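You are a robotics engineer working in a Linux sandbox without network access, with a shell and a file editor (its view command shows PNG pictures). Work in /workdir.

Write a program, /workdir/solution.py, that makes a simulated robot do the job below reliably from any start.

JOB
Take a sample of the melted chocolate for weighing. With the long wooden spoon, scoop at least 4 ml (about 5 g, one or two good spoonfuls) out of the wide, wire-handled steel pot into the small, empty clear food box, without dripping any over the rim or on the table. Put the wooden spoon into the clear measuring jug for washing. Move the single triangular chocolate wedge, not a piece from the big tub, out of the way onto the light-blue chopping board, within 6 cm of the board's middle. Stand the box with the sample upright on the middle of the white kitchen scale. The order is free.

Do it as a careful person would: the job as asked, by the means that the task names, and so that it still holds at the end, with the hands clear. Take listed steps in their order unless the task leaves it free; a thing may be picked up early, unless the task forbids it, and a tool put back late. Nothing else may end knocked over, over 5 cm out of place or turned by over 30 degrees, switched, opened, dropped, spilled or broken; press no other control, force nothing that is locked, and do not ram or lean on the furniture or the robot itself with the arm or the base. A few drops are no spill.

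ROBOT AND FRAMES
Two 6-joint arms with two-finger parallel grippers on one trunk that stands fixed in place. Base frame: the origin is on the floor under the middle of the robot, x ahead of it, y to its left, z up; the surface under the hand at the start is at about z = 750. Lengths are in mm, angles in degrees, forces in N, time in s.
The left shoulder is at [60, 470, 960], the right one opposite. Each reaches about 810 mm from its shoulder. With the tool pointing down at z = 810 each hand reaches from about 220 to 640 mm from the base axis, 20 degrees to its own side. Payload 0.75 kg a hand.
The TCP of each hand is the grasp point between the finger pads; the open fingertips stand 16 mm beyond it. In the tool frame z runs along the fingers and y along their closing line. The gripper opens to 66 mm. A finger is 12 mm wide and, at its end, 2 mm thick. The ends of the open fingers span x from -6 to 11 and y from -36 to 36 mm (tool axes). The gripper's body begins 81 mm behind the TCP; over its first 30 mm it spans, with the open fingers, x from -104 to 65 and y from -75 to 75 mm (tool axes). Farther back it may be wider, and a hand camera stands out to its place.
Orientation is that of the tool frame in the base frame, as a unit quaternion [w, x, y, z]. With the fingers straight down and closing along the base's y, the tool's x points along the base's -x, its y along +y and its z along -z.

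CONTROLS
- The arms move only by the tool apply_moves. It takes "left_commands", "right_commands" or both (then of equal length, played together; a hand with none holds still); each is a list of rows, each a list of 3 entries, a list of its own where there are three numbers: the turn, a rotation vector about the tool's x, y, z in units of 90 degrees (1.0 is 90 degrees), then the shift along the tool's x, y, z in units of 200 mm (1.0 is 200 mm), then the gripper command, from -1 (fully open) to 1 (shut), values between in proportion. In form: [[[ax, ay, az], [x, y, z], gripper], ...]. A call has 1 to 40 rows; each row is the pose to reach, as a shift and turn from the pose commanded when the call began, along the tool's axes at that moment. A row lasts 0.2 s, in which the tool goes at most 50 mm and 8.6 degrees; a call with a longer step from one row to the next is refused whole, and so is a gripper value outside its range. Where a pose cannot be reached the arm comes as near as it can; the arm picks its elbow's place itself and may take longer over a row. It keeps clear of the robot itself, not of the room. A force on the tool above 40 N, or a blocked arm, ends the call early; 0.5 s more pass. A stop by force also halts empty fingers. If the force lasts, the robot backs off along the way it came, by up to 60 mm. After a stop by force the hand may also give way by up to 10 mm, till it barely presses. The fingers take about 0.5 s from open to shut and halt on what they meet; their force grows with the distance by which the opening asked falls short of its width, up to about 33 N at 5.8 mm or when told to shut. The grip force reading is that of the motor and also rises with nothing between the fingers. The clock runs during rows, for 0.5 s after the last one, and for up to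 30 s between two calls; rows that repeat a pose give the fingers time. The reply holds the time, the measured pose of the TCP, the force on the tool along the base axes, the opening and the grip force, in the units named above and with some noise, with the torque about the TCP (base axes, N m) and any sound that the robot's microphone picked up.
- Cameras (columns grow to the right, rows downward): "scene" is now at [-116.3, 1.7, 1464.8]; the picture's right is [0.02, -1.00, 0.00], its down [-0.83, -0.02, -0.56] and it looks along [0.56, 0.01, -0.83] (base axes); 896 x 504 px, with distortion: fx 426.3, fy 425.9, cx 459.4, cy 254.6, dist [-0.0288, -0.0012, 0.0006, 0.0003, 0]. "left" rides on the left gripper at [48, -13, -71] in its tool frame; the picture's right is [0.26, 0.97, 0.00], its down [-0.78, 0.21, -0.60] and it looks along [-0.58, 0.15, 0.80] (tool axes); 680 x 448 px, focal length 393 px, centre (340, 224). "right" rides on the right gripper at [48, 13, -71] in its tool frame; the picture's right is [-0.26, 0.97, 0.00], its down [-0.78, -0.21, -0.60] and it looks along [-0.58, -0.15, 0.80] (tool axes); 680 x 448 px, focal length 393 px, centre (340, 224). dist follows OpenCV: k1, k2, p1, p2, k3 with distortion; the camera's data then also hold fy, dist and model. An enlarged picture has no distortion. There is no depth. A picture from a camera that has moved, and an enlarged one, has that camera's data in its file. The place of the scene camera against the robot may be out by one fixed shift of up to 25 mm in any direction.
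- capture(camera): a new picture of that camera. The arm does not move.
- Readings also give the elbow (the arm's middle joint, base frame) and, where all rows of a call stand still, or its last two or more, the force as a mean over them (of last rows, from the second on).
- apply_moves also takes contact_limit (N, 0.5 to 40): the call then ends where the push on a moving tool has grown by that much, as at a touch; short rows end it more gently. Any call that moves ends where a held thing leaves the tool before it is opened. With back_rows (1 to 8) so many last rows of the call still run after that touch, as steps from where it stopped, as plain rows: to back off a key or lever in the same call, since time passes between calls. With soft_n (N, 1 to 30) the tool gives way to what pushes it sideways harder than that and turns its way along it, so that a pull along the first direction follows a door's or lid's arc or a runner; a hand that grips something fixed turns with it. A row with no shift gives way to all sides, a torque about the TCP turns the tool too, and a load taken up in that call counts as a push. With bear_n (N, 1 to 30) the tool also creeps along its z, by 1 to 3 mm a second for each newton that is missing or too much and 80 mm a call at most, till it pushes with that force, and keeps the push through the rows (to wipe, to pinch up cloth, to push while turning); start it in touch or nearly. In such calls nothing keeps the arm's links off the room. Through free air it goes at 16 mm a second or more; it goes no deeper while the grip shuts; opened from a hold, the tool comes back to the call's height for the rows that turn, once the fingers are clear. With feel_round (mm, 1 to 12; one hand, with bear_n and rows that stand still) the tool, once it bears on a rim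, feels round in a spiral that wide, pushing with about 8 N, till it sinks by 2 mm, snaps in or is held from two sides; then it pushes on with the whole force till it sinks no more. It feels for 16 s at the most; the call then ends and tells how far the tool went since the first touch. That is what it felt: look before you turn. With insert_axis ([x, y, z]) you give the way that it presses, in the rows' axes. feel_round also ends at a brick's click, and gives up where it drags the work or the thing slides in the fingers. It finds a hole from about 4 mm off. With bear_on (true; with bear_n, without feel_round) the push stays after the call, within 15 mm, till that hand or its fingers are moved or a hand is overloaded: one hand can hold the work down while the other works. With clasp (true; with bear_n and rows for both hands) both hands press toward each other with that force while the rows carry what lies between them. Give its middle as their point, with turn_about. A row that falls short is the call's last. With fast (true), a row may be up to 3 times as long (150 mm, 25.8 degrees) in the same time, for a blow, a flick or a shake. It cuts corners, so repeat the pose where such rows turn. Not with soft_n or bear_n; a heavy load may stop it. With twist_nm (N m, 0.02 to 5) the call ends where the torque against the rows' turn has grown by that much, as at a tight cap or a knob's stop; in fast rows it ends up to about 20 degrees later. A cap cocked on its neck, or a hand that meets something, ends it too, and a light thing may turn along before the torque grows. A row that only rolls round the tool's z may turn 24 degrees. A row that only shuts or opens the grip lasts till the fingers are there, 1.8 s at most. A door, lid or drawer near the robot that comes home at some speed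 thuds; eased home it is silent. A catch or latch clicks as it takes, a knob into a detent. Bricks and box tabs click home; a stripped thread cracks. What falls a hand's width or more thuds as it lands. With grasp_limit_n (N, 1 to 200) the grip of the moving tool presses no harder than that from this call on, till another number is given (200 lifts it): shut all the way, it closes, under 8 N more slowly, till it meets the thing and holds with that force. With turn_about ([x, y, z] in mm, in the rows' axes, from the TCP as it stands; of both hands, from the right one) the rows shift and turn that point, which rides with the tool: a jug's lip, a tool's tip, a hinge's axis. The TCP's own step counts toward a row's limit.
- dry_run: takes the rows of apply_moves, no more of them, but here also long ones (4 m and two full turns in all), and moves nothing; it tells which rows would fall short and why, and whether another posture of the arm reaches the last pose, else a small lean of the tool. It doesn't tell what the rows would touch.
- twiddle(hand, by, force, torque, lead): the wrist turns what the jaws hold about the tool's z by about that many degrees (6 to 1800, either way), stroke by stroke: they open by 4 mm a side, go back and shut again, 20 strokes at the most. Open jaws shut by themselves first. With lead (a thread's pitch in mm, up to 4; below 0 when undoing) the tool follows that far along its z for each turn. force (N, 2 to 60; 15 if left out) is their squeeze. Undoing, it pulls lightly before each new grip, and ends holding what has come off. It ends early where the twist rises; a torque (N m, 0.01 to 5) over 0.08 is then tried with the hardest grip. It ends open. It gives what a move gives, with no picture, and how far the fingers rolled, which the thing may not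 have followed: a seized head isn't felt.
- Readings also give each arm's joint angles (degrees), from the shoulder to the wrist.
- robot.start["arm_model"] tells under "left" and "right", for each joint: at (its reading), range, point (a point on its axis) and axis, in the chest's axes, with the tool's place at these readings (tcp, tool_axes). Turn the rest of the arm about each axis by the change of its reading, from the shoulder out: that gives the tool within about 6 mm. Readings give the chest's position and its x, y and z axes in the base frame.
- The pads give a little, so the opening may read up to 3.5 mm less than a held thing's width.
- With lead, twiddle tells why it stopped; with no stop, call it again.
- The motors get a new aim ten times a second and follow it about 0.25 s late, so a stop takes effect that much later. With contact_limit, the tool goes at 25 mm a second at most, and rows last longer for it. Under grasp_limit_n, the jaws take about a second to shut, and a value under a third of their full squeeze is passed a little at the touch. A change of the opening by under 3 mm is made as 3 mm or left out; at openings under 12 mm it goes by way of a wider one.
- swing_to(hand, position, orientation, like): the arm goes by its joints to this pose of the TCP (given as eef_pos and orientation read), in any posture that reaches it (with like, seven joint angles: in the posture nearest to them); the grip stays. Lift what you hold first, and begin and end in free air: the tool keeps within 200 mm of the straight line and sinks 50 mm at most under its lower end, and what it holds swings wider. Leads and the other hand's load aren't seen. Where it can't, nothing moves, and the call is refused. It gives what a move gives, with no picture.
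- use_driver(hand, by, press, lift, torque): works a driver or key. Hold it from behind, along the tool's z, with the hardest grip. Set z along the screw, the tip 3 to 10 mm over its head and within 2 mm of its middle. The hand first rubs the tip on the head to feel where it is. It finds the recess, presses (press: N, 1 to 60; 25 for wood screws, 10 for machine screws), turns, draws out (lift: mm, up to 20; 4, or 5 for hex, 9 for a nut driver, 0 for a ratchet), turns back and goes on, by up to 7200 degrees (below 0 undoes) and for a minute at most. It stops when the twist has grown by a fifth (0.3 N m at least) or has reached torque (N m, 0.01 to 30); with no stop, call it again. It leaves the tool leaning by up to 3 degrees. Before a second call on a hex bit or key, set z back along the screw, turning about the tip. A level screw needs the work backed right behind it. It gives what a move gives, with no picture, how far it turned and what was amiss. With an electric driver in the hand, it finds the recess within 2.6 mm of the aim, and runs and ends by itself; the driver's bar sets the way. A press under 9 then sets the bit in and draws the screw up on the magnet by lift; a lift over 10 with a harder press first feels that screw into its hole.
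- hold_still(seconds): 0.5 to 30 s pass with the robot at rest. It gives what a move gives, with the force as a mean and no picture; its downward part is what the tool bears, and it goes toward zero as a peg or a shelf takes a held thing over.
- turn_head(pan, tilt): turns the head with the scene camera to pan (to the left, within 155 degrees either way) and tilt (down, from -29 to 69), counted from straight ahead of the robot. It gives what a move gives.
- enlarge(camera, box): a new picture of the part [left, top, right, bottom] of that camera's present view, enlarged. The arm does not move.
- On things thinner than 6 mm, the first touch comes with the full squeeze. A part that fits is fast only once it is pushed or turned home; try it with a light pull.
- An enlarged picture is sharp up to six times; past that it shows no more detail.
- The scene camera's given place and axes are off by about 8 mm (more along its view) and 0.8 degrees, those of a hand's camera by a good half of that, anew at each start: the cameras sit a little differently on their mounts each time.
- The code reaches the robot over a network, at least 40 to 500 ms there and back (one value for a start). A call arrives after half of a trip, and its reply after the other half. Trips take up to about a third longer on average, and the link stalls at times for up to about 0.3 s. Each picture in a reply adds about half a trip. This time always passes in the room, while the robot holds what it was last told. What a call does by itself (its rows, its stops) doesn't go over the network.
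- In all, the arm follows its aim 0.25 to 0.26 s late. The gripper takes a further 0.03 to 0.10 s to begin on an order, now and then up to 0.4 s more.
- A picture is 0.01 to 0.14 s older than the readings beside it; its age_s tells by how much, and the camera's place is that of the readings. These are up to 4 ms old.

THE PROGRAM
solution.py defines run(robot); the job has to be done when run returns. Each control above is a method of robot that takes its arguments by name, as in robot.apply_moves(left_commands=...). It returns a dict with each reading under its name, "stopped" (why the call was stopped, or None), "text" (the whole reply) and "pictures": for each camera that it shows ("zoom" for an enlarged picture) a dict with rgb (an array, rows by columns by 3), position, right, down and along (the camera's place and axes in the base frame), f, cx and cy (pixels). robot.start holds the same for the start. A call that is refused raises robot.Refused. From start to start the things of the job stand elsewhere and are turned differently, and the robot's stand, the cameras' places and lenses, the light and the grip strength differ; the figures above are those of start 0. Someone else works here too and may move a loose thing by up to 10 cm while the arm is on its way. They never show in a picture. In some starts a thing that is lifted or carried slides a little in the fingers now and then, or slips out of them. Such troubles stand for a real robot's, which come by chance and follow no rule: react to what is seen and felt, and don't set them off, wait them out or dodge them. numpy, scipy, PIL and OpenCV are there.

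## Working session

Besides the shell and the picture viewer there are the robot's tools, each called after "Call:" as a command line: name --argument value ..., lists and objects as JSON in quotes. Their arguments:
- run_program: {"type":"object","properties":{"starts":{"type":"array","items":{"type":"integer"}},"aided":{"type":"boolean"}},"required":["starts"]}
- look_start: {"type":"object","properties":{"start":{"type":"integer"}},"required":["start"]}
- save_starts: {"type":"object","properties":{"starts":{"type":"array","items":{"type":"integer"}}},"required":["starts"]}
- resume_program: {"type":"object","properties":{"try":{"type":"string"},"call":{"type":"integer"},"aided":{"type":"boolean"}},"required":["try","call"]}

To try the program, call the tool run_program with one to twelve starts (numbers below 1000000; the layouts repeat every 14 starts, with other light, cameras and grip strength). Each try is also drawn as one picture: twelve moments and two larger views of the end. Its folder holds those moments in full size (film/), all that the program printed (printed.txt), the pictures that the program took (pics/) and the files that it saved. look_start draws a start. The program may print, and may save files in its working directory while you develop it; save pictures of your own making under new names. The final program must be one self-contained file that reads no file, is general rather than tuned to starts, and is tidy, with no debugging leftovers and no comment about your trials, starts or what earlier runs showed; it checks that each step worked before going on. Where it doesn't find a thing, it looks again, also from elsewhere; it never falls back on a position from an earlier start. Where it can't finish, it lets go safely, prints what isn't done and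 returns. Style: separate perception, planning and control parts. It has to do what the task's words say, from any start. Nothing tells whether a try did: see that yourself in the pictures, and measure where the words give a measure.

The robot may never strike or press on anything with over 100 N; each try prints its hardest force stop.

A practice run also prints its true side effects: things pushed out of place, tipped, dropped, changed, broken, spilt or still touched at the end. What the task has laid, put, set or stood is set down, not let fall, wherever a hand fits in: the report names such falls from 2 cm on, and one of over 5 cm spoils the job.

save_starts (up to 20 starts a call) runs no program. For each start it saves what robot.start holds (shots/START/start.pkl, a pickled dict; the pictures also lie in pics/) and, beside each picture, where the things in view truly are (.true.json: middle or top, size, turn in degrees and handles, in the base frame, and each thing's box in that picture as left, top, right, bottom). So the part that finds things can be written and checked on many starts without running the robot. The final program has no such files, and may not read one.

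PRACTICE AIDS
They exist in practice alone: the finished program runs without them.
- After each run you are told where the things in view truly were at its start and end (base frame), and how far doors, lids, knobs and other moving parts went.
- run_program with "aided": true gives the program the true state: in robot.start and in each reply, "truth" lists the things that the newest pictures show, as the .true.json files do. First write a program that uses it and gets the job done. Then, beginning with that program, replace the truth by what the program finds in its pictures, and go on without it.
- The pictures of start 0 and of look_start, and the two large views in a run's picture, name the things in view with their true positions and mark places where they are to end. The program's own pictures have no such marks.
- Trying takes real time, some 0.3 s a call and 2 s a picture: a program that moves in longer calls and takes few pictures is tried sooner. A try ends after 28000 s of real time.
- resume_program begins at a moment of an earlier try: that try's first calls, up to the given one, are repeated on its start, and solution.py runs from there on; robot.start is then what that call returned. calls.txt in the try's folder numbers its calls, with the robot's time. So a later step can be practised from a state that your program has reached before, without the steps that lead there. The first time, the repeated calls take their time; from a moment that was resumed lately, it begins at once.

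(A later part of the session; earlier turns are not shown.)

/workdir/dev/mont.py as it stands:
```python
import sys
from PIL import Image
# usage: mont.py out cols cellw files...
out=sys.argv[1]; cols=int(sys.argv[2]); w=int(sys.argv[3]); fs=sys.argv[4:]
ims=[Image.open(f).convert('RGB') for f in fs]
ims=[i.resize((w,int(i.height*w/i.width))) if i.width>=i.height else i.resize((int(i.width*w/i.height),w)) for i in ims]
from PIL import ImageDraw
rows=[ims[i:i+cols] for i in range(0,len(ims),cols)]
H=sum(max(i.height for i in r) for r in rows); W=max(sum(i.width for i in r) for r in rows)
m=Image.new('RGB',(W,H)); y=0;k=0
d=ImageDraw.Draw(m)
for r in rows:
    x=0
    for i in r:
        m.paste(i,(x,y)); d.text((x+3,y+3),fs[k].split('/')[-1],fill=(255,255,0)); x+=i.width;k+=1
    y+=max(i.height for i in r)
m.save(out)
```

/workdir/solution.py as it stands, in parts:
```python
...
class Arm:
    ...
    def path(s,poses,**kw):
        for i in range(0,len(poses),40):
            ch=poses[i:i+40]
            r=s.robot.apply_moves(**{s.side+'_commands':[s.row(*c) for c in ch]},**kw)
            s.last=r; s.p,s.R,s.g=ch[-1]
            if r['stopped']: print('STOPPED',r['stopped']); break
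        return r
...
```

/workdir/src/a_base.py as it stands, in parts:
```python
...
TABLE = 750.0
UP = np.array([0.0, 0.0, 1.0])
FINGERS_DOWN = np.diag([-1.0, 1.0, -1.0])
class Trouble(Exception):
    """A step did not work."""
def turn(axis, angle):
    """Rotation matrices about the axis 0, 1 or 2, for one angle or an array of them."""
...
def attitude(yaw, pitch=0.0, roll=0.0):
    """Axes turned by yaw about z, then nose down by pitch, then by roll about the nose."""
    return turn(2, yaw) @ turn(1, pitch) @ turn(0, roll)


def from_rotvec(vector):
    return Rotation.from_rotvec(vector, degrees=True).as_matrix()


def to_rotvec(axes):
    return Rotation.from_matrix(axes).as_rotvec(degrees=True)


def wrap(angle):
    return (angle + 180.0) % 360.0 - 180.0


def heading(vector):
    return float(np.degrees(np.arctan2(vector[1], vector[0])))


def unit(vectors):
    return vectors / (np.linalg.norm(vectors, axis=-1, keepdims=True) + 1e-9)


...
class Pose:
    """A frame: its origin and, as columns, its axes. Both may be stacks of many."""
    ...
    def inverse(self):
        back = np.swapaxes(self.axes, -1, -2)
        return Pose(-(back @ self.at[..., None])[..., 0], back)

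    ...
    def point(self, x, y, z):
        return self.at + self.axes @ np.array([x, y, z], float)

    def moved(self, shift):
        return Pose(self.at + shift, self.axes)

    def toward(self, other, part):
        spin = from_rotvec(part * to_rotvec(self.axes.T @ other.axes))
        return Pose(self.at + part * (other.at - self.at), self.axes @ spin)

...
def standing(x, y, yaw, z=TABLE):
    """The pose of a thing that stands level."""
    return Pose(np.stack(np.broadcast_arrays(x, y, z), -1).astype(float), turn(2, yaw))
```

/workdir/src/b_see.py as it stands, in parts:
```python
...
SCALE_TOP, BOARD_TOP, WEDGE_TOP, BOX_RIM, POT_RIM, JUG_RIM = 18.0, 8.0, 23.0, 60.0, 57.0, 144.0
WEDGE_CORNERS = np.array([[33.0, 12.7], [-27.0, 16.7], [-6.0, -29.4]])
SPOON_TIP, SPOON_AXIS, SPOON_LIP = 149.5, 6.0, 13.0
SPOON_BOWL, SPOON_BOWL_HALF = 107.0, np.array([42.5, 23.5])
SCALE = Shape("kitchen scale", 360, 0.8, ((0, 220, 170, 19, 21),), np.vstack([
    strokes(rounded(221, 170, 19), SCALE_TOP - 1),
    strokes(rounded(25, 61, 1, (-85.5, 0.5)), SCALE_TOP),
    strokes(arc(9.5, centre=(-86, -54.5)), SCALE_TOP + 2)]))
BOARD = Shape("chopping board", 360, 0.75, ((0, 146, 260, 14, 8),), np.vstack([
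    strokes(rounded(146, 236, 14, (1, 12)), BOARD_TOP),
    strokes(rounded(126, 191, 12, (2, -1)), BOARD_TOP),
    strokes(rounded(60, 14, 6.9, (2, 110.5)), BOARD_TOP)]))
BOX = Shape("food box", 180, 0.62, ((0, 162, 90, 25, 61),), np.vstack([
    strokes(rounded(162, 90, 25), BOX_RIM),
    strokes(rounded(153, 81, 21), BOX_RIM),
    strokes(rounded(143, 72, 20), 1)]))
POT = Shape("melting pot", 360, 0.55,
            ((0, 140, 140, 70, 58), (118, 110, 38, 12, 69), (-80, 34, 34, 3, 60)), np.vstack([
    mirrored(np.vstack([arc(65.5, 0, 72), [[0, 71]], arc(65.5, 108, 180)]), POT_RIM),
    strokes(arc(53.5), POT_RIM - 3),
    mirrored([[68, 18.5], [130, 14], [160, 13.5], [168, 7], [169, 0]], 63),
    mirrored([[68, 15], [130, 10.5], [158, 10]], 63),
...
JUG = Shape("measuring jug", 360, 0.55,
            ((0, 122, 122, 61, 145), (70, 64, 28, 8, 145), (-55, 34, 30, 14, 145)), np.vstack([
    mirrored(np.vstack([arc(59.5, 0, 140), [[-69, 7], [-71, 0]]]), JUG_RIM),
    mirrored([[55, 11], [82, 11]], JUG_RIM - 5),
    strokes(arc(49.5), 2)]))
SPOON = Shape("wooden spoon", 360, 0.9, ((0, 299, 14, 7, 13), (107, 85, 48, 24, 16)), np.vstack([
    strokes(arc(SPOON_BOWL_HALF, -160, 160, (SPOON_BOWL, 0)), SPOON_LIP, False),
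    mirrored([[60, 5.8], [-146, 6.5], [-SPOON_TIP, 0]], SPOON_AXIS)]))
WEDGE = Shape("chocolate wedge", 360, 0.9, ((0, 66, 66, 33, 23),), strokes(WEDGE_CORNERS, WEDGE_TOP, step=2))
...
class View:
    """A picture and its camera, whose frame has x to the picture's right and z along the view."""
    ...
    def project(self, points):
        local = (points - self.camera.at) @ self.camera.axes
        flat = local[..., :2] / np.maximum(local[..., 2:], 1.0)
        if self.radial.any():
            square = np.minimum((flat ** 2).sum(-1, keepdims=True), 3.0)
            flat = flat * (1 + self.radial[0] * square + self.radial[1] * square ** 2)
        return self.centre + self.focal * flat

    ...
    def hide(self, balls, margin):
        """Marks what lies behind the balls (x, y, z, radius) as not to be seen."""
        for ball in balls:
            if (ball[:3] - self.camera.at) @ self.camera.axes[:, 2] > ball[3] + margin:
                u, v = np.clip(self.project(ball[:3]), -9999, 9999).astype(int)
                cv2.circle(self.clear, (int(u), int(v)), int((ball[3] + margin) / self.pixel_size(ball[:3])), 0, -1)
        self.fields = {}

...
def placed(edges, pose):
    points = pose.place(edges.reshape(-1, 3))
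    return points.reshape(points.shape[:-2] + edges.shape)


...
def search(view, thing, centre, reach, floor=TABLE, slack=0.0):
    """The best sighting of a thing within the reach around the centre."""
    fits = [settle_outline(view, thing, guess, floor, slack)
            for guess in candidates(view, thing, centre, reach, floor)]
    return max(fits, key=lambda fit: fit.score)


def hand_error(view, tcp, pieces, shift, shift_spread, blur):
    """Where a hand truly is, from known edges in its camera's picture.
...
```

```bash
cd /workdir; cat > src/c_plan.py <<'E'
# ----------------------------------------------------------------------------------------------
# Planning: the arm's linkage, room around it, and the ways of the hand and the spoon
# ----------------------------------------------------------------------------------------------

UPPER_ARM, FOREARM, HAND, FINGERTIP, FULLY_OPEN = np.array([60.0, 0.0, 300.0]), 300.0, 199.7, 16.0, 66.0
WRIST_TO_TOOL = np.array([[0.0, 0.0, 1.0], [0.0, 1.0, 0.0], [-1.0, 0.0, 0.0]])
JOINTS_LOW = np.array([-175.0, -104.0, 2.0, -175.0, 8.0, -175.0])
JOINTS_HIGH = np.array([175.0, 70.0, 178.0, 175.0, 126.0, 175.0])
STAND_FRONT, STAND_TOP = 188.0, 835.0

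HAND_BALLS = np.array(
    [(x, y, -96, 17) for x in (-21, 0, 21) for y in (-59, -30, 0, 30, 59)]
    + [(x, y, -96, 17) for x in (-55, -87) for y in (-12, 12)]
    + [(-80, 0, -128, 28), (48, 0, -88, 24), (0, 0, -135, 45), (0, 0, -190, 40)], float)
SPOON_BALLS = np.array(
    [(x, 0, SPOON_AXIS, 7) for x in range(-143, 70, 14)]
    + [(x, y, 8, 8) for x in (88, 107, 126) for y in (-13, 13)] + [(141, 0, 8, 8)], float)
LOAD_BALLS = {SPOON: SPOON_BALLS,
              WEDGE: np.array([(x, y, 8, 8) for x, y in WEDGE_CORNERS], float),
              BOX: np.array([(x, y, 8, 8) for x in (-68, -23, 23, 68) for y in (-33, 33)], float)}


def stack(poses):
    return Pose(np.array([pose.at for pose in poses]), np.array([pose.axes for pose in poses]))


def through(poses, step, swing=4.0):
    """Poses along straight lines through the given ones, without the first."""
    out = []
    for first, last in zip(poses, poses[1:]):
        distance, angle = first.gap(last)
        count = int(np.ceil(max(distance / step, angle / swing, 1)))
        out += [first.toward(last, k / count) for k in range(1, count + 1)]
    return out


def carried(balls, pose):
    centres = pose.place(balls[:, :3])
    return np.concatenate([centres, np.broadcast_to(balls[:, 3:], centres.shape[:-1] + (1,))], -1)


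class Linkage:
    """One arm with its elbow up and its wrist bent down. All methods take stacks."""

    def __init__(self, side):
        self.sign = 1.0 if side == "right" else -1.0
        self.shoulder = np.array([60.0, -470.0 * self.sign, 960.0])
        self.span = np.linalg.norm(UPPER_ARM) + FOREARM

    def bearing(self, point):
        return heading(point - self.shoulder)

    def links(self, joints):
        """Elbow, wrist and tool."""
        swing, lift, bend, twist, tilt, roll = np.moveaxis(joints, -1, 0)
        elbow = self.shoulder + attitude(self.sign * swing, lift) @ UPPER_ARM
        forearm = attitude(self.sign * swing, lift + bend - 90, self.sign * twist)
        wrist = elbow + FOREARM * forearm[..., 0]
        axes = forearm @ turn(1, tilt) @ turn(0, self.sign * roll) @ WRIST_TO_TOOL
        return elbow, wrist, Pose(wrist + HAND * axes[..., 2], axes)

    def tool(self, joints):
        return self.links(joints)[2]

    def joints(self, tool):
        x, y, z = np.moveaxis(tool.at - HAND * tool.axes[..., 2] - self.shoulder, -1, 0)
        swing, out, upper = np.degrees(np.arctan2(y, x)), np.hypot(x, y), np.linalg.norm(UPPER_ARM)
        far = np.hypot(out, z)
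        rise = np.arctan2(z, out) + np.arccos(np.clip((upper ** 2 + far ** 2 - FOREARM ** 2) / (2 * upper * far), -1, 1))
        lift = np.degrees(np.arctan2(UPPER_ARM[2], UPPER_ARM[0]) - rise)
        dip = np.degrees(np.arctan2(upper * np.sin(rise) - z, out - upper * np.cos(rise)))
        hand = np.swapaxes(attitude(swing, dip), -1, -2) @ tool.axes @ WRIST_TO_TOOL.T
        twist = np.degrees(np.arctan2(hand[..., 1, 0], -hand[..., 2, 0]))
        tilt = np.degrees(np.arccos(np.clip(hand[..., 0, 0], -1, 1)))
        roll = np.degrees(np.arctan2(hand[..., 0, 1], hand[..., 0, 2]))
        return np.stack([self.sign * swing, lift, dip + 90 - lift, self.sign * twist, tilt, self.sign * roll], -1)

    def leeway(self, tools):
        """The least margin along a path, to the joints' ends in degrees or to full stretch in half mm."""
        joints = self.joints(tools)
        if len(joints) > 1 and np.abs(np.diff(joints, axis=0)).max() > 100:
            return -50.0
        stretch = self.span - np.linalg.norm(tools.at - HAND * tools.axes[..., 2] - self.shoulder, axis=-1).max()
        return float(min((joints - JOINTS_LOW).min(), (JOINTS_HIGH - joints).min(), stretch / 2))

    def balls(self, joints):
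        """Balls (x, y, z, radius) that enclose the arm and the hand without its fingers."""
        elbow, wrist, tool = self.links(joints)
        parts = np.linspace(0, 1, 9)[:, None]
        arm = np.concatenate([self.shoulder + parts * (elbow - self.shoulder)[..., None, :],
                              elbow[..., None, :] + parts * (wrist - elbow)[..., None, :]], -2)[..., 3:, :]
        arm = np.concatenate([arm, np.full(arm.shape[:-1] + (1,), 40.0)], -1)
        return np.concatenate([arm, carried(HAND_BALLS, tool)], -2)


def finger_balls(width):
    return np.array([(0, side * (width / 2 + out), z, radius) for side in (-1, 1)
                     for out, z, radius in ((2, 9, 7), (4, -6, 9), (7, -24, 12), (11, -45, 16), (13, -68, 18))], float)


def clearance(balls, things):
    """The least gap between the balls and the things (a pose for each shape) or the robot's stand."""
    balls = balls.reshape(-1, 4)

    def gap(beside, above):
        outside = np.hypot(np.maximum(beside, 0), np.maximum(above, 0))
        return (outside + np.minimum(np.maximum(beside, above), 0) - balls[:, 3]).min()

    gaps = [gap(balls[:, 0] - STAND_FRONT, balls[:, 2] - STAND_TOP)]
    for thing, pose in things.items():
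        local = pose.inverse().place(balls[:, :3])
        for middle, length, width, radius, height in thing.solids:
            over = np.abs(local[:, :2] - [middle, 0]) - [length / 2 - radius, width / 2 - radius]
            beside = np.linalg.norm(np.maximum(over, 0), axis=1) + np.minimum(over.max(1), 0) - radius
            gaps.append(gap(beside, local[:, 2] - height))
    return float(min(gaps))


def without(things, *left_out):
    return {thing: pose for thing, pose in things.items() if thing not in left_out}


def strain(linkage, tools, things, width, load=None):
    """How near a path of the tool comes to the arm's limits and to things: 0 is at ease, inf won't do.

    load is the balls of what is held, in the tool's frame.
    """
    tools = stack(tools)
    leeway = linkage.leeway(tools)
    if leeway < 2:
        return np.inf
    body = linkage.balls(linkage.joints(tools))
    small = finger_balls(width) if load is None else np.vstack([finger_balls(width), load])
    room = min(clearance(body, things), clearance(carried(small, tools), things) + 8,
               (body[..., 2] - body[..., 3]).min() - TABLE)
    return np.inf if room < 2 else (max(0.0, 16 - leeway) ** 2 + max(0.0, 26 - room) ** 2) / 10


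def easiest(options, cost, what):
    """The option of least cost."""
    options = list(options)
    costs = [cost(option) for option in options]
    if not np.isfinite(min(costs, default=np.inf)):
        raise Trouble(f"no free way to {what}")
    return options[int(np.argmin(costs))]


def joint_way(linkage, first, last):
    """Tool poses from one pose to another with all joints turning evenly."""
    ends = linkage.joints(stack([first, last]))
    tools = linkage.tool(np.linspace(ends[0], ends[1], 25))
    poses = [Pose(at, axes) for at, axes in zip(tools.at, tools.axes)]
    lengths = np.array([a.gap(b) for a, b in zip(poses, poses[1:])]).max(0) * 24
    tools = linkage.tool(np.linspace(ends[0], ends[1], 2 + int(max(lengths[0] / 28, lengths[1] / 5))))
    return [Pose(at, axes) for at, axes in zip(tools.at[1:], tools.axes[1:])]


def free_way(linkage, first, last, things, width, load=None):
    """A way through free air: up as far as is needed, across, and down."""
    def way(height):
        over = [pose.moved(UP * max(0.0, height - pose.at[2])) for pose in (first, last)]
        return (through([first, over[0]], 20), joint_way(linkage, *over), through([over[1], last], 20))

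    def cost(height):
        rising, across, sinking = way(height)
        if linkage.leeway(stack(rising + sinking)) < 0:
            return np.inf
        return strain(linkage, across, things, width, load) + (height - lowest) / 20

    lowest = min(first.at[2], last.at[2])
    return sum(way(easiest(lowest + np.arange(0, 200, 20.0), cost, "move the hand")), [])


def pinch(point, yaw, lean=0.0, side_lean=0.0):
    """The tool with its fingertips at the point, closing across the yaw and leaning along it."""
    axes = attitude(yaw, 0.0, side_lean) @ turn(1, -lean) @ FINGERS_DOWN
    return Pose(np.asarray(point, float) - FINGERTIP * axes[:, 2], axes)


@dataclass(frozen=True, eq=False)
class Grasp:
    """A way to hold a thing: the tool in the thing's frame, and how much less it is liked than the best."""
    tool: Pose
    opening: float
    widths: tuple
    grounded: bool
    dislike: float


def wedge_grasps():
    apex = heading(WEDGE_CORNERS[0])
    return [Grasp(pinch((-3, -1, 1), apex + flip, lean), FULLY_OPEN, (18, 58), True, abs(lean - 8) / 10)
            for flip in (0, 180) for lean in (-8, 0, 8, 16, 24)]


def box_grasps():
    walls = [((0, side * 42), 0, 0) for side in (-1, 1)] + [((side * 78, 0), 90, 6) for side in (-1, 1)]
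    return [Grasp(pinch((*spot, BOX_RIM - 30), yaw + flip, lean), 36, (0.4, 12), False, dislike + lean / 10)
            for spot, yaw, dislike in walls for flip in (0, 180) for lean in (0, 12)]


def spoon_grasps():
    return [Grasp(pinch((SPOON_TIP - back, SPOON_AXIS * np.tan(np.radians(side)) * -1, 0), 0, lean, side), 34, (7, 15), True,
                  abs(back - 192) / 8 + abs(lean - 12) / 5 + side ** 2 / 25)
            for back in (176, 192, 208) for lean in (4, 12, 20) for side in (-22, -15, -8, 0, 8, 15, 22)]


def spoon_by(spot, point, yaw, pitch=0.0, roll=0.0):
    """The spoon with the spot of its axis (x in its frame) at the point."""
    axes = attitude(yaw, pitch, roll)
    return Pose(np.asarray(point, float) - axes @ [spot, 0.0, SPOON_AXIS], axes)


def tip_way(vessel, yaw, stations):
    """Spoon poses at a vessel from stations: the tip's lead over the middle, its height, the pitch."""
    return [spoon_by(SPOON_TIP, vessel.at + attitude(yaw) @ [lead, 0, height], yaw, pitch)
            for lead, height, pitch in stations]


CARRY_PITCH = -4.0
OVER_POT = (42, 92, CARRY_PITCH)
DIP = ((32, 72, 32), (32, 42, 32), (34, 16, 32))
SCOOP = ((38, 23, 28), (41, 35, 21), (42, 47, 14), (42, 60, 6), (42, 72, 0), OVER_POT)
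POUR = ((CARRY_PITCH, 0), (6, 30), (15, 62), (22, 95))
INTO_JUG = ((40, JUG_RIM + 40, CARRY_PITCH), (25, JUG_RIM + 25, 30), (5, JUG_RIM + 14, 66),
            (10, JUG_RIM - 55, 66), (24, 14, 66))


def pour_way(box, yaw, side):
    """Spoon poses from level over the box to tipped to one side."""
    return [spoon_by(SPOON_BOWL + 12, box.point(0, 0, BOX_RIM + 36), yaw, pitch, side * roll) for pitch, roll in POUR]


def level_way(first, last, step=14.0):
    """Spoon poses that bring its bowl straight from one place to another, keeping it level."""
    def by_bowl(pose):
        return Pose(pose.point(SPOON_BOWL, 0, SPOON_AXIS), pose.axes)

    offset = Pose(-np.array([SPOON_BOWL, 0, SPOON_AXIS]), np.eye(3))
    return [pose @ offset for pose in through([by_bowl(first), by_bowl(last)], step, 3.0)]


def camera_aimed(side, place, target, roll):
    """The tool pose that puts a hand's camera at the place, looking at the target."""
    sign = 1 if side == "right" else -1
    mount = np.array([[-0.26 * sign, 0.97, 0], [-0.78, -0.21 * sign, -0.6], [-0.58, -0.15 * sign, 0.8]]).T
    mount = Pose(np.array([48.0, 13.0 * sign, -71.0]), Rotation.from_matrix(mount).as_matrix())
    along = unit(target - place)
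    right = unit(np.cross(along, UP))
    return Pose(place, np.stack([right, np.cross(along, right), along], 1) @ turn(2, roll)) @ mount.inverse()


E
cat > src/d_control.py <<'E'
# ----------------------------------------------------------------------------------------------
# Control: the arms and the cameras
# ----------------------------------------------------------------------------------------------

# How far the soft joints rest from their aim after turning up and after turning down.
JOINT_LAG = np.array([[-0.25, -0.05, -0.28, -0.37, -0.35, -0.22], [0.25, 1.75, 0.85, 0.28, 0.28, 0.27]])
LEVEL = Pose(np.zeros(3), np.eye(3))


class Arm:
    """Moves one hand to poses in the scene camera's frame, making up for the joints' lag."""

    def __init__(self, robot, side):
        self.robot, self.side, self.linkage = robot, side, Linkage(side)
        self.read(robot.start)
        self.aim = self.reading
        self.aim_known = True
        self.lag = JOINT_LAG.copy()
        self.error = LEVEL
        self.opening = self.width
        self.held = None
        self.grasp = None
        self.in_hand = None

    def read(self, reply):
        w, x, y, z = reply[self.side + "_orientation"]
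        self.reading = Pose(np.array(reply[self.side + "_eef_pos"], float), Rotation.from_quat([x, y, z, w]).as_matrix())
        self.joints = self.linkage.joints(self.reading)
        self.width = float(reply[self.side + "_gripper_width"])

    @property
    def tool(self):
        return Pose(self.reading.at + self.error.at, self.error.axes @ self.reading.axes)

    @property
    def load(self):
        """The balls of the held thing in the tool's frame."""
        return carried(LOAD_BALLS[self.held], self.in_hand) if self.held else None

    def as_read(self, tool):
        return Pose(tool.at - self.error.at, self.error.axes.T @ tool.axes)

    def balls(self):
        body = np.vstack([self.linkage.balls(self.joints), carried(finger_balls(self.width), self.reading)])
        return body + np.r_[self.error.at, 0]

    def send(self, aims, **options):
        grip = 1 - 2 * self.opening / FULLY_OPEN
        steps = [self.aim.inverse() @ aim for aim in aims]
        rows = [[(to_rotvec(step.axes) / 90).tolist(), (step.at / 200).tolist(), float(grip)] for step in steps]
        reply = self.robot.apply_moves(**{self.side + "_commands": rows}, **options)
        self.read(reply)
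        self.aim = aims[-1]
        if reply["stopped"]:
            self.forget_aim()
            raise Trouble(f"the {self.side} arm was stopped: {reply['stopped']}")
        return reply

    def forget_aim(self, lag=None):
        self.aim = self.linkage.tool(self.joints - (self.lag.mean(0) if lag is None else lag))
        self.aim_known = False

    def follow(self, tools):
        """Goes through the tool poses, a row for each."""
        wanted = self.linkage.joints(self.as_read(stack(tools)))
        for first in range(0, len(wanted), 30):
            self.follow_joints(wanted[first:first + 30])
        if self.tool.gap(tools[-1])[0] > 30:
            self.forget_aim()
            raise Trouble(f"the {self.side} arm did not get to its place")

    def follow_joints(self, wanted):
        lag = self.joints - self.linkage.joints(self.aim)
        before, way, aims = self.joints, np.zeros(6), [self.aim]
        for joints in wanted:
            step = joints - before
            lag = lag + np.clip(np.abs(step) / 0.15, 0, 1) * (np.where(step > 0, *self.lag) - lag)
            way = np.where(np.abs(step) > 0.15, np.sign(step), way)
            before = joints
            aims += through([aims[-1], self.linkage.tool(joints - lag)], 48.0, 8.3)
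        for first in range(1, len(aims), 40):
            self.send(aims[first:first + 40])
        missed = np.clip(self.joints - before, -1.5, 1.5)
        self.lag += missed * (0.3 * (way != 0) + 0.3 * np.array([way > 0, way < 0]))

    def reach(self, tool, step=20.0, within=2.5):
        """Goes straight to the pose and corrects what is left."""
        for _ in range(3):
            self.follow(through([self.tool, tool], step))
            if self.tool.gap(tool)[0] < within:
                break

    def renew_aim(self):
        """Gives the arm a known aim again; only in free air."""
        if not self.aim_known:
            x, y, z, w = Rotation.from_matrix(self.aim.axes).as_quat()
            self.read(self.robot.swing_to(hand=self.side, position=self.aim.at.tolist(), orientation=[w, x, y, z],
                                          like=np.insert(self.joints, 2, 0.0).tolist()))
            self.aim_known = True

    def travel(self, tool, things):
        self.follow(free_way(self.linkage, self.tool, tool, things, self.width, self.load))
        self.renew_aim()

    def wait(self, seconds):
        self.send([self.aim] * min(40, max(1, int(seconds / 0.2))))

    def set_opening(self, opening):
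        if abs(opening - self.opening) > 1 or opening == 0:
            self.opening = opening
            self.wait(0.8)

    def touch_down(self, farthest):
        """Creeps along the fingers until they, or what they hold, bear lightly on something."""
        start = self.reading
        for _ in range(2 + int(farthest / 5)):
            before = self.reading
            self.send([self.aim] * 6, bear_n=3)
            self.forget_aim()
            if (self.reading.at - before.at) @ before.axes[:, 2] < 1.5:
                return
            if start.gap(self.reading)[0] > farthest:
                break
        raise Trouble(f"the {self.side} hand found nothing to bear on")

    def holds(self):
        return self.held is not None and self.grasp.widths[0] <= self.width <= self.grasp.widths[1]

    def check_hold(self):
        if not self.holds():
            thing, self.held = self.held, None
            raise Trouble(f"the {thing.name} is not in the {self.side} hand")


class Eyes:
    """Finds things with the scene camera, and a hand's true place with the hand's camera."""

    TABLE_PARTS = (((450, 200), (260, 220)), ((430, -200), (260, 240)))

    def __init__(self, robot, arms):
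        self.robot, self.arms = robot, arms
        self.shift = np.zeros(3)
        self.whole = None

    def face_table(self, pan=0.0, tilt=55.0):
        self.robot.turn_head(pan=pan, tilt=tilt)
        self.whole = View(self.robot.capture(camera="scene")["pictures"]["scene"], self.shift)

    def close_up(self, points):
        """An enlarged scene picture that shows all the points."""
        pixels = self.whole.project(np.asarray(points, float))
        limit = np.array(self.whole.rgb.shape[1::-1]) - 1
        low = np.clip(pixels.min(0), 0, limit - 60)
        high = np.clip(pixels.max(0), low + 60, limit)
        box = [int(value) for value in (*low, *high)]
        view = View(self.robot.enlarge(camera="scene", box=box)["pictures"]["zoom"], self.shift)
        for arm in self.arms:
            view.hide(arm.balls(), 4.0)
        return view

    def area(self, centre, reach, height):
        return self.close_up([(centre[0] + x * reach[0], centre[1] + y * reach[1], TABLE + z)
                              for x in (-1, 1) for y in (-1, 1) for z in (0, height)])

    def sweep(self, things):
        """Looks over the whole table. Returns the best sighting of each thing."""
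        views = [(self.area(centre, np.add(reach, 30), 90), centre, reach) for centre, reach in self.TABLE_PARTS]
        return {thing: max((search(view, thing, centre, reach) for view, centre, reach in views),
                           key=lambda sighting: sighting.score) for thing in things}

    def level_camera(self):
        """Takes the error out of the scene camera's height, by how large the scale looks."""
        for centre, reach in self.TABLE_PARTS:
            sighting = search(self.area(centre, np.add(reach, 30), 90), SCALE, centre, reach, slack=12.0)
            if sighting.score >= SCALE.least_score:
                lift = UP * (TABLE - sighting.pose.at[2])
                self.shift = self.shift + lift
                self.whole.camera = self.whole.camera.moved(lift)
                return

    def near(self, thing, centre, reach, floors=(TABLE,)):
        """The best sighting of a thing within the reach around the centre."""
        height = max(solid[-1] for solid in thing.solids)
        view = self.area(centre, [reach + 0.7 * thing.radius] * 2, height)
        return max((search(view, thing, centre[:2], (reach, reach), floor) for floor in floors),
                   key=lambda sighting: sighting.score)

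    def from_hand(self, arm):
        view = View(self.robot.capture(camera=arm.side)["pictures"][arm.side])
        view.hide(carried(finger_balls(arm.width), arm.reading), 1.0)
        return view


E
cat > src/e_job.py <<'E'
# ----------------------------------------------------------------------------------------------
# The job
# ----------------------------------------------------------------------------------------------

PAN_MIDDLE = 18.0


class Job:
    def __init__(self, robot):
        self.robot = robot
        self.left, self.right = Arm(robot, "left"), Arm(robot, "right")
        self.eyes = Eyes(robot, (self.left, self.right))
        self.things = {}

    # -- looking ---------------------------------------------------------------------------------

    def park(self, arm):
        arm.error = Pose(arm.error.at, np.eye(3))
        arm.travel(Pose(np.array([300.0, -480.0 * arm.linkage.sign, 1080.0]) + arm.error.at, FINGERS_DOWN), self.things)

    def survey(self):
        for arm in (self.left, self.right):
            self.park(arm)
        self.eyes.face_table()
        self.eyes.level_camera()
        for thing, sighting in self.eyes.sweep((SCALE, BOARD, BOX, POT, JUG, SPOON)).items():
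            if sighting.score >= thing.least_score:
                self.things[thing] = sighting.pose

    def find(self, thing, reach=115.0):
        if thing is WEDGE:
            sighting = self.eyes.near(WEDGE, self.things[SCALE].at, 100, (TABLE + SCALE_TOP,))
        else:
            sighting = self.eyes.near(thing, self.things[thing].at, reach)
        if sighting.score < thing.least_score:
            raise Trouble(f"the {thing.name} is not to be seen")
        self.things[thing] = sighting.pose
        return sighting.pose

    def align(self, arm, targets, spread, blur):
        view = self.eyes.from_hand(arm)
        pieces = np.vstack([placed(thing.edges, self.things[thing]) for thing in targets])
        error, score = hand_error(view, arm.reading.at, pieces, arm.error.at, spread, blur)
        arm.error = error
        return score

    # -- handling --------------------------------------------------------------------------------

    def take(self, arm, thing, grasps, onward=lambda grasp: 0.0):
        pose = self.things[thing]
        others = without(self.things, thing, *((SCALE, BOARD) if thing is WEDGE else ()))

        def cost(grasp):
            tool = pose @ grasp.tool
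            way = [tool.moved(UP * height) for height in (0, 25, 50, 75)]
            return strain(arm.linkage, way, others, grasp.opening) + grasp.dislike + onward(grasp)

        grasp = easiest(grasps, cost, f"take the {thing.name}")
        tool = pose @ grasp.tool
        arm.set_opening(FULLY_OPEN)
        arm.travel(tool.moved(UP * (130 if thing is SPOON else 85)), self.things)
        self.align(arm, [thing], (16, 16, 4), 14.0)
        arm.reach(tool.moved(UP * 45))
        self.align(arm, [thing], (5, 5, 3), 10.0)
        arm.set_opening(grasp.opening)
        arm.reach(tool.moved(UP * 25), 8.0, 1.5)
        if grasp.grounded:
            arm.reach(tool.moved(UP * 6), 6.0, 4.0)
            arm.touch_down(25)
            arm.error = arm.error.moved(UP * (tool.at[2] - arm.tool.at[2]))
        else:
            arm.reach(tool, 6.0, 4.0)
        arm.set_opening(0)
        arm.held, arm.grasp, arm.in_hand = thing, grasp, arm.tool.inverse() @ pose
        arm.check_hold()
        del self.things[thing]

    def put(self, arm, target, lift):
        thing = arm.held
        tool = target @ arm.in_hand.inverse()
        height = max(arm.tool.at[2], tool.at[2]) + lift
        arm.reach(arm.tool.moved(UP * (height - arm.tool.at[2])), 10.0, 8.0)
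        arm.check_hold()
        arm.travel(tool.moved(UP * (height - tool.at[2])), self.things)
        arm.check_hold()
        arm.reach(tool.moved(UP * 8), 8.0, 4.0)
        arm.touch_down(30)
        arm.set_opening(arm.grasp.opening)
        arm.held = None
        self.things[thing] = target
        arm.reach(arm.tool.moved(UP * 70), 12.0, 10.0)

    def move_wedge(self):
        arm = self.left
        self.find(WEDGE)
        board = self.find(BOARD)
        spot = board.at + 20 * unit((arm.linkage.shoulder - board.at) * [1, 1, 0])

        def targets(in_hand):
            return [standing(*spot[:2], yaw, TABLE + BOARD_TOP) for yaw in range(0, 360, 20)]

        def cost(target, tool):
            down = target @ tool
            return (strain(arm.linkage, [down, down.moved(UP * 70)], without(self.things, WEDGE, BOARD), FULLY_OPEN)
                    + abs(wrap(down.yaw - arm.linkage.bearing(spot) - 180)) / 30)

        self.take(arm, WEDGE, wedge_grasps(), lambda grasp: min(cost(t, grasp.tool) for t in targets(grasp.tool)))
        target = easiest(targets(None), lambda t: cost(t, arm.in_hand.inverse()), "the board")
        self.put(arm, target, 35)

    def weigh_box(self):
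        arm = self.left
        box = self.find(BOX)
        scale = self.find(SCALE)
        yaw = scale.yaw + 180 * round(wrap(box.yaw - scale.yaw) / 180)
        target = standing(*scale.point(PAN_MIDDLE, 0, 0)[:2], yaw, TABLE + SCALE_TOP)
        self.take(arm, BOX, box_grasps(), lambda grasp: strain(arm.linkage, [target @ grasp.tool], {}, 36))
        self.put(arm, target, 25)

    # -- the spoon -------------------------------------------------------------------------------

    def spoon_tools(self, poses):
        return [pose @ self.right.in_hand.inverse() for pose in poses]

    def spoon(self):
        return self.right.tool @ self.right.in_hand

    def guide(self, poses, step):
        self.right.follow(self.spoon_tools(sum((level_way(a, b, step) for a, b in zip([self.spoon()] + poses, poses)), [])))
        self.right.check_hold()

    def spoon_strain(self, poses, vessel):
        arm = self.right
        tools = self.spoon_tools(poses)
        return (strain(arm.linkage, tools, self.things, arm.width)
                + strain(arm.linkage, tools, without(self.things, vessel), arm.width, arm.load))

    def watch_from_side(self, target):
        arm = self.left
        place = np.array([215.0, 275.0, 965.0])
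        arm.error = Pose(arm.error.at, np.eye(3))
        arm.set_opening(FULLY_OPEN)
        options = [camera_aimed("left", place, target, roll) for roll in range(-180, 180, 15)]
        arm.travel(easiest(options, lambda tool: strain(arm.linkage, [tool], self.things, FULLY_OPEN) + tool.axes[2, 2], "watch"),
                   self.things)

    def look_at_spoon(self, tag):
        pass

    def take_spoon(self):
        arm = self.right
        self.find(JUG)
        self.find(SPOON)
        arm.error = Pose(self.left.error.at, np.eye(3))
        self.take(arm, SPOON, spoon_grasps())
        arm.reach(arm.tool.moved(UP * 150), 12.0, 8.0)
        arm.renew_aim()
        arm.check_hold()

    def scoop(self):
        pot = self.things[POT]
        bearing = self.right.linkage.bearing(pot.at)
        yaw = easiest(bearing + np.arange(-40, 41, 10.0),
                      lambda yaw: self.spoon_strain(tip_way(pot, yaw, (OVER_POT,) + DIP + SCOOP), POT)
                      + abs(yaw - bearing) / 10, "the pot")
        over = tip_way(pot, yaw, [OVER_POT])
        if self.spoon().at[2] > over[0].at[2] + 20:
            self.guide([over[0].moved(UP * (self.spoon().at[2] - over[0].at[2]))], 20.0)
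        self.guide(over, 14.0)
        self.look_at_spoon("over")
        self.guide(tip_way(pot, yaw, DIP[:1]), 10.0)
        self.look_at_spoon("pitched")
        self.guide(tip_way(pot, yaw, DIP[1:]), 5.0)
        self.right.wait(1.0)
        self.look_at_spoon("deep")
        self.guide(tip_way(pot, yaw, SCOOP), 4.0)
        self.look_at_spoon("full")
        self.right.wait(4.0)

    def pour(self):
        box = self.things[BOX]
        bearing = self.right.linkage.bearing(box.at)
        yaw, side = easiest([(bearing + turned, side) for turned in range(-40, 41, 10) for side in (-1, 1)],
                            lambda way: self.spoon_strain(pour_way(box, *way), BOX) + abs(way[0] - bearing) / 10, "the box")
        way = pour_way(box, yaw, side)
        self.guide(way[:1], 10.0)
        for k in range(1, len(way)):
            self.look_at_spoon(f"pour{k}")
            self.guide(way[k:k + 1], 8.0)
        self.look_at_spoon("tipped")
        self.right.wait(6.0)
        self.guide(way[-2::-1], 8.0)
        self.right.wait(2.0)
        self.look_at_spoon("poured")

    def spoon_to_jug(self):
        arm = self.right
        jug = self.things[JUG]
        start = self.spoon()

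        def way(yaw):
            into = tip_way(jug, yaw, INTO_JUG)
            high = start.moved(UP * (into[0].at[2] - start.at[2]))
            return [high] + level_way(high, into[0], 40.0) + into

        yaw = easiest(np.arange(-180, 180, 10.0),
                      lambda yaw: self.spoon_strain(way(yaw), JUG) + abs(wrap(yaw - start.yaw)) / 100, "the jug")
        poses = way(yaw)
        self.guide(poses[:-4], 14.0)
        self.look_at_spoon("jug0")
        self.guide(poses[-4:-2], 10.0)
        self.look_at_spoon("jug1")
        self.guide(poses[-2:], 8.0)
        self.look_at_spoon("jug2")
        arm.set_opening(36)
        arm.held = None
        arm.reach(arm.tool.moved(-60 * arm.tool.axes[:, 2]), 10.0, 10.0)
        arm.reach(arm.tool.moved(UP * 60), 15.0, 10.0)


def run(robot):
    job = Job(robot)
    job.survey()
    job.move_wedge()
    job.watch_from_side((job.things[POT].at + job.things[BOX].at) / 2 + 70 * UP)
    job.take_spoon()
    for _ in range(2):
        job.scoop()
        job.pour()
    job.spoon_to_jug()
    job.park(job.right)
    job.park(job.left)
    job.weigh_box()
    job.park(job.left)
E
cat > dev/hook.py <<'E'

# ==== development hook ====
import pickle as _pk, time as _tm, traceback as _tb
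np.set_printoptions(precision=1, suppress=True, linewidth=220)
class _Log:
    def __init__(s, robot): s._r = robot; s.start = robot.start; s.Refused = robot.Refused; s.truth = {}; s.t = 0; s.n = 0; s.pics = {}; s._note(robot.start)
    def _note(s, r):
        for t in r.get('truth', []) or []: s.truth[t['name'] + ('' if 'centre' in t else '_top')] = t
        if 'time_s' in r: s.t = r['time_s']
        s.pics.update(r.get('pictures') or {})
        for l in r.get('text', '').split('\n'):
            if 'sound' in l or 'heard' in l or 'short' in l: print('   >>', l[:200])
    def __getattr__(s, k):
        f = getattr(s._r, k)
        def g(**kw):
            r = f(**kw); s.n += 1; s._note(r); return r
        return g
_L = None; _REC = []
def _true_spoon():
    t = _L.truth.get('wooden spoon')
    if not t: return None
    c = np.array(t['centre']); d = unit(c - t['handles'][0]); return c, t['yaw'], -np.degrees(np.arcsin(d[2])) + 1.9, t['tilt']
def _wrap(cls, name, after):
    f = getattr(cls, name)
    def g(s, *a, **k):
        r = f(s, *a, **k); after(s, r, *a, **k); return r
    setattr(cls, name, g)
def _say(*a): print(f'[{_L.n} {_L.t:.0f}s]', *a)
def _al(s, r, arm, targets, spread, blur):
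    _say('align', arm.side, targets[0].name, f'{r:.2f}', arm.error.at, to_rotvec(arm.error.axes))
    _REC.append(dict(tag='align', side=arm.side, pic=_L.pics[arm.side], reading=(arm.reading.at, arm.reading.axes), width=arm.width, target=[t.name for t in targets], things={k.name: (v.at, v.axes) for k, v in s.things.items()}, truth=dict(_L.truth)))
_wrap(Job, 'align', _al)
_wrap(Job, 'find', lambda s, r, th, *a, **k: _say('find', th.name, r.at, round(r.yaw), _L.truth.get(th.name, {}).get('centre')))
_wrap(Arm, 'touch_down', lambda s, r, *a: _say('touch', s.side, s.reading.at, 'tool', s.tool.at))
_wrap(Job, 'take', lambda s, r, arm, th, *a, **k: _say('took', th.name, 'w', arm.width, 'q', arm.joints, 'tool in thing', arm.in_hand.inverse().at, 'z', arm.in_hand.inverse().axes[:, 2].round(2).tolist(), _L.truth.get(th.name, {}).get('centre')))
def _oracle(s, tag):
    arm = s.right; sp = s.spoon()
    v = s.eyes.close_up(np.vstack([sp.place([[160, 0, 0], [-150, 0, 0]]) + d for d in ([40, 40, 0], [-40, -40, 0])] + [s.things[POT].at + [0, -75, 50]] * (tag in ('over', 'pitched', 'deep', 'full')) + [s.things[BOX].at + [0, 60, 0]] * (tag[0] in 'pt' and tag != 'pitched')))
    s.eyes.from_hand(s.left); s.eyes.from_hand(s.right) if tag in ('over',) else None
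    c, yaw, pitch, tilt = _true_spoon()
    if not hasattr(s, 'off'):
        t = _L.truth['melting pot']; s.off = (s.things[POT].at - (t['centre'] + turn(2, t['yaw']) @ [0, 37, 0])) * [1, 1, 0]
    _REC.append(dict(tag=tag, zoom=_L.pics['zoom'], left=_L.pics['left'], shift=s.eyes.shift, expected=(sp.at, sp.axes), grip=arm.tool.at, rballs=arm.balls(), lballs=s.left.balls(), lread=(s.left.reading.at, s.left.reading.axes), lerr=s.left.error.at, things={k.name: (v.at, v.axes) for k, v in s.things.items()}, truth=dict(_L.truth), off=s.off))
    d = unit(c - _L.truth['wooden spoon']['handles'][0] - 2 * sp.axes[:, 2]); ax = np.cross(sp.axes[:, 0], d)
    R = from_rotvec(np.degrees(ax)) @ sp.axes; true = Pose(c + s.off - 8 * R[:, 2], R)
    _say(tag, 'tip err', true.point(SPOON_TIP, 0, 6) - sp.point(SPOON_TIP, 0, 6), f'yaw {true.yaw:.0f}/{sp.yaw:.0f} pitch {true.pitch:.1f}/{sp.pitch:.1f} tilt {tilt}', 'tip', true.point(SPOON_TIP, 0, 6), 'q', arm.joints, 'w', arm.width)
    arm.in_hand = arm.tool.inverse() @ true
Job.look_at_spoon = _oracle
_run = run
def run(robot):
    global _L
    _L = _Log(robot); t0 = _tm.time()
    try: _run(_L)
    except Exception: _tb.print_exc()
    _L.enlarge(camera='scene', box=[250, 180, 450, 330])
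    _say('end', f'{_tm.time() - t0:.0f}s real'); _pk.dump(_REC, open('rec.pkl', 'wb'))
E
cat > build.sh <<'E'
#!/bin/bash
cd /workdir; cat src/a_base.py src/b_see.py src/c_plan.py src/d_control.py src/e_job.py > solution.py
for h in "$@"; do cat dev/$h.py >> solution.py; done
python3 -m py_compile solution.py
E
chmod +x build.sh; ./build.sh hook
cat > dev/t4.py <<'E'
import sys; sys.path.insert(0,'/workdir')
exec(open('/workdir/solution.py').read().split('# ==== dev')[0])
import pickle; np.set_printoptions(precision=1,suppress=True)
st=pickle.load(open('/workdir/shots/0/start.pkl','rb'))
class R: start=st
for s in('left','right'):
    a=Arm(R,s); print(a.joints,st[s+'_joint angles'],a.linkage.tool(a.joints).gap(a.reading))
    q=np.random.uniform(JOINTS_LOW/3+[0,0,40,0,20,0],JOINTS_HIGH/2,(5,6)); print(np.abs(a.linkage.joints(a.linkage.tool(q))-q).max())
print(pinch((0,0,0),0,0,20).axes[:,2], spoon_grasps()[6].tool.at)
E
python3 dev/t4.py
```

```text
[59.6  8.4 75.3  0.  97.  59.5] [59.7, 8.5, 0.0, 75.2, 0.0, 97.0, 59.6] (4.721768995590352e-13, 1.709747272101891e-14)
7.105427357601002e-14
[ 60.4  16.9  63.2   0.  100.5  60.3] [60.4, 17.1, 0.0, 63.0, 0.1, 100.6, 60.3] (4.585065711609581e-13, 1.0522305465925461e-14)
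1.1368683772161603e-13
[ 0.   0.3 -0.9] [-27.6  -8.4  14.8]
```

```bash
cd /workdir; sed -i 's/SPOON_AXIS \* np.tan(np.radians(side)) \* -1/SPOON_AXIS * np.tan(np.radians(side))/' src/c_plan.py; ./build.sh hook
```

```text
(no output)
```

Call:
run_program --starts '[14]' --aided true

```text
start 14: the program ran to its end; ended at 61 s after 39 calls; force stops 1, the hardest at 47 N; side effects: none; picture: runs/013_start14/film.png
truly, at the start (base frame, mm): wooden spoon middle [370.0, -230.0, 758.0], turned 0.0 degrees; melting pot middle [399.0, -84.0, 784.0], turned -91.0 degrees; food box middle [350.0, 72.0, 780.0], turned 175.0 degrees; measuring jug middle [366.0, -355.0, 822.0], turned 0.0 degrees; chocolate wedge middle [381.0, 243.0, 779.0], turned -90.0 degrees; chopping board top [607.0, 163.0, 758.0], turned -93.0 degrees; kitchen scale pan top [378.0, 250.0, 768.0], turned -90.0 degrees; kitchen scale tare button middle [274.0, 195.0, 769.0], slid to -0.0 (shut 0.0, open 2.0); kitchen scale middle [360.0, 250.0, 759.0], turned -90.0 degrees; chopping board middle [608.0, 175.0, 754.0], turned -93.0 degrees
truly, at the end (base frame, mm): wooden spoon middle [370.0, -230.0, 758.0], turned 0.0 degrees; melting pot middle [399.0, -84.0, 784.0], turned -91.0 degrees; food box middle [350.0, 72.0, 780.0], turned 175.0 degrees; measuring jug middle [365.0, -303.0, 822.0], turned -2.0 degrees; chocolate wedge middle [590.0, 158.0, 769.0], turned -126.0 degrees; chopping board top [606.0, 159.0, 758.0], turned -93.0 degrees; kitchen scale pan top [378.0, 250.0, 768.0], turned -90.0 degrees; kitchen scale tare button middle [274.0, 195.0, 769.0], slid to -0.0 (shut 0.0, open 2.0); kitchen scale middle [360.0, 250.0, 759.0], turned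 -90.0 degrees; label strip middle [602.0, -312.0, 751.0], its own corners [[550.0, -281.0, 750.0], [554.0, -349.0, 750.0], [654.0, -343.0, 750.0], [650.0, -276.0, 750.0]], 100% lying open; chopping board middle [607.0, 171.0, 754.0], turned -93.0 degrees; foil wrapper middle [668.0, -77.0, 751.0], its own corners [[619.0, -69.0, 751.0], [647.0, -122.0, 751.0], [717.0, -85.0, 750.0], [689.0, -32.0, 751.0]], 100% lying open; foil wrapper middle [671.0, -83.0, 751.0], its own corners [[621.0, -87.0, 751.0], [660.0, -132.0, 751.0], [721.0, -80.0, 751.0], [681.0, -34.0, 751.0]], 100% lying open; foil wrapper middle [674.0, -85.0, 751.0], its own corners [[624.0, -83.0, 751.0], [658.0, -132.0, 751.0], [724.0, -88.0, 751.0], [690.0, -38.0, 751.0]], 100% lying open; label sheet middle [703.0, -116.0, 750.0], its own corners [[501.0, 28.0, 750.0], [507.0, -269.0, 751.0], [905.0, -260.0, 750.0], [899.0, 36.0, 750.0]], 100% lying open; gas knob middle [669.0, 143.0, 798.0], turned to 0.0 degrees (shut 0.0, open 170.0)
truly, parts that move: kitchen scale tare button slides from 0 (shut) to 2 (open) mm: -0 at the start, -0 to -0 on the way, -0 at the end; gas knob turns from 0 (shut) to 170 (open) degrees: 0 at the start, 0 to 0 on the way, 0 at the end; cartridge lever slides from 0 (shut) to 34 (open) mm: 34 at the start, 34 to 34 on the way, 34 at the end; cartridge cover turns from 0 (shut) to 100 (open) degrees: -0 at the start, -0 to -0 on the way, -0 at the end
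[8 10s] find chocolate wedge [377.3 257.  768. ] 0 [381.0, 243.0, 779.0]
[9 10s] find chopping board [604.  170.8 750. ] -3 [608.0, 175.0, 754.0]
[11 23s] align left chocolate wedge 0.88 [-3.2 11.7  5.6] [ 0.2 -2.1 -4.1]
[14 25s] align left chocolate wedge 1.04 [-0.1  9.7  3.1] [-0.6 -1.6 -4.9]
[17 29s] touch left [369.1 244.2 787.6] tool [369.  253.9 790.7]
[18 31s] took chocolate wedge w 51.0 q [ 43.7  23.6 116.7 -23.9  38.2  88.4] tool in thing [-8.1 -3.5 16.1] z [0.26, 0.1, -0.96] [383.0, 241.0, 779.0]
[27 45s] touch left [586.4 167.4 778.8] tool [586.3 177.1 775.6]
[34 55s] find measuring jug [ 352.6 -347.8  750. ] 3 [366.0, -355.0, 822.0]
[35 55s] find wooden spoon [ 369.  -222.2  750. ] 0 [370.0, -230.0, 758.0]
[37 60s] align right wooden spoon 1.23 [ 1.1 18.4  1.7] [-0.3 -1.6  0.7]
Traceback (most recent call last):
  File "solution.py", line 1150, in run
    try: _run(_L)
         ~~~~^^^^
  File "solution.py", line 1089, in run
    job.take_spoon()
    ~~~~~~~~~~~~~~^^
  File "solution.py", line 1018, in take_spoon
    self.take(arm, SPOON, spoon_grasps())
    ~~~~~~~~~^^^^^^^^^^^^^^^^^^^^^^^^^^^^
  File "solution.py", line 1123, in g
    r = f(s, *a, **k); after(s, r, *a, **k); return r
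  File "solution.py", line 926, in take
    arm.reach(tool.moved(UP * 45))
    ~~~~~~~~~^^^^^^^^^^^^^^^^^^^^^
  File "solution.py", line 759, in reach
    self.follow(through([self.tool, tool], step))
    ~~~~~~~~~~~^^^^^^^^^^^^^^^^^^^^^^^^^^^^^^^^^^
  File "solution.py", line 737, in follow
    self.follow_joints(wanted[first:first + 30])
    ~~~~~~~~~~~~~~~~~~^^^^^^^^^^^^^^^^^^^^^^^^^^
  File "solution.py", line 752, in follow_joints
    self.send(aims[first:first + 40])
    ~~~~~~~~~^^^^^^^^^^^^^^^^^^^^^^^^
  File "solution.py", line 726, in send
    raise Trouble(f"the {self.side} arm was stopped: {reply['stopped']}")
<run_path>.Trouble: the right arm was stopped: stopped in row 3 (right hand): the force on the tool passed its limit at 47 N (the readings are from after the stop); the commanded pose is now the measured one
[39 61s] end 103s real
```

```bash
cd /workdir; wc -l src/*; ls runs/013_start14/pics | grep png | tr '\n' ' '; cd runs/013_start14/pics; python3 ../../../dev/mont.py /tmp/m.png 3 600 $(ls *left.png | tail -2) $(ls *right.png | tail -1) $(ls *zoom.png | tail -3)
```

```text
  107 src/a_base.py
  311 src/b_see.py
  252 src/c_plan.py
  193 src/d_control.py
  234 src/e_job.py
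 1097 total
000_left.png 000_right.png 000_scene.png 005_scene.png 006_zoom.png 007_zoom.png 008_zoom.png 009_zoom.png 011_zoom.png 013_left.png 017_left.png 042_zoom.png 043_zoom.png 046_right.png 048_zoom.png 
```

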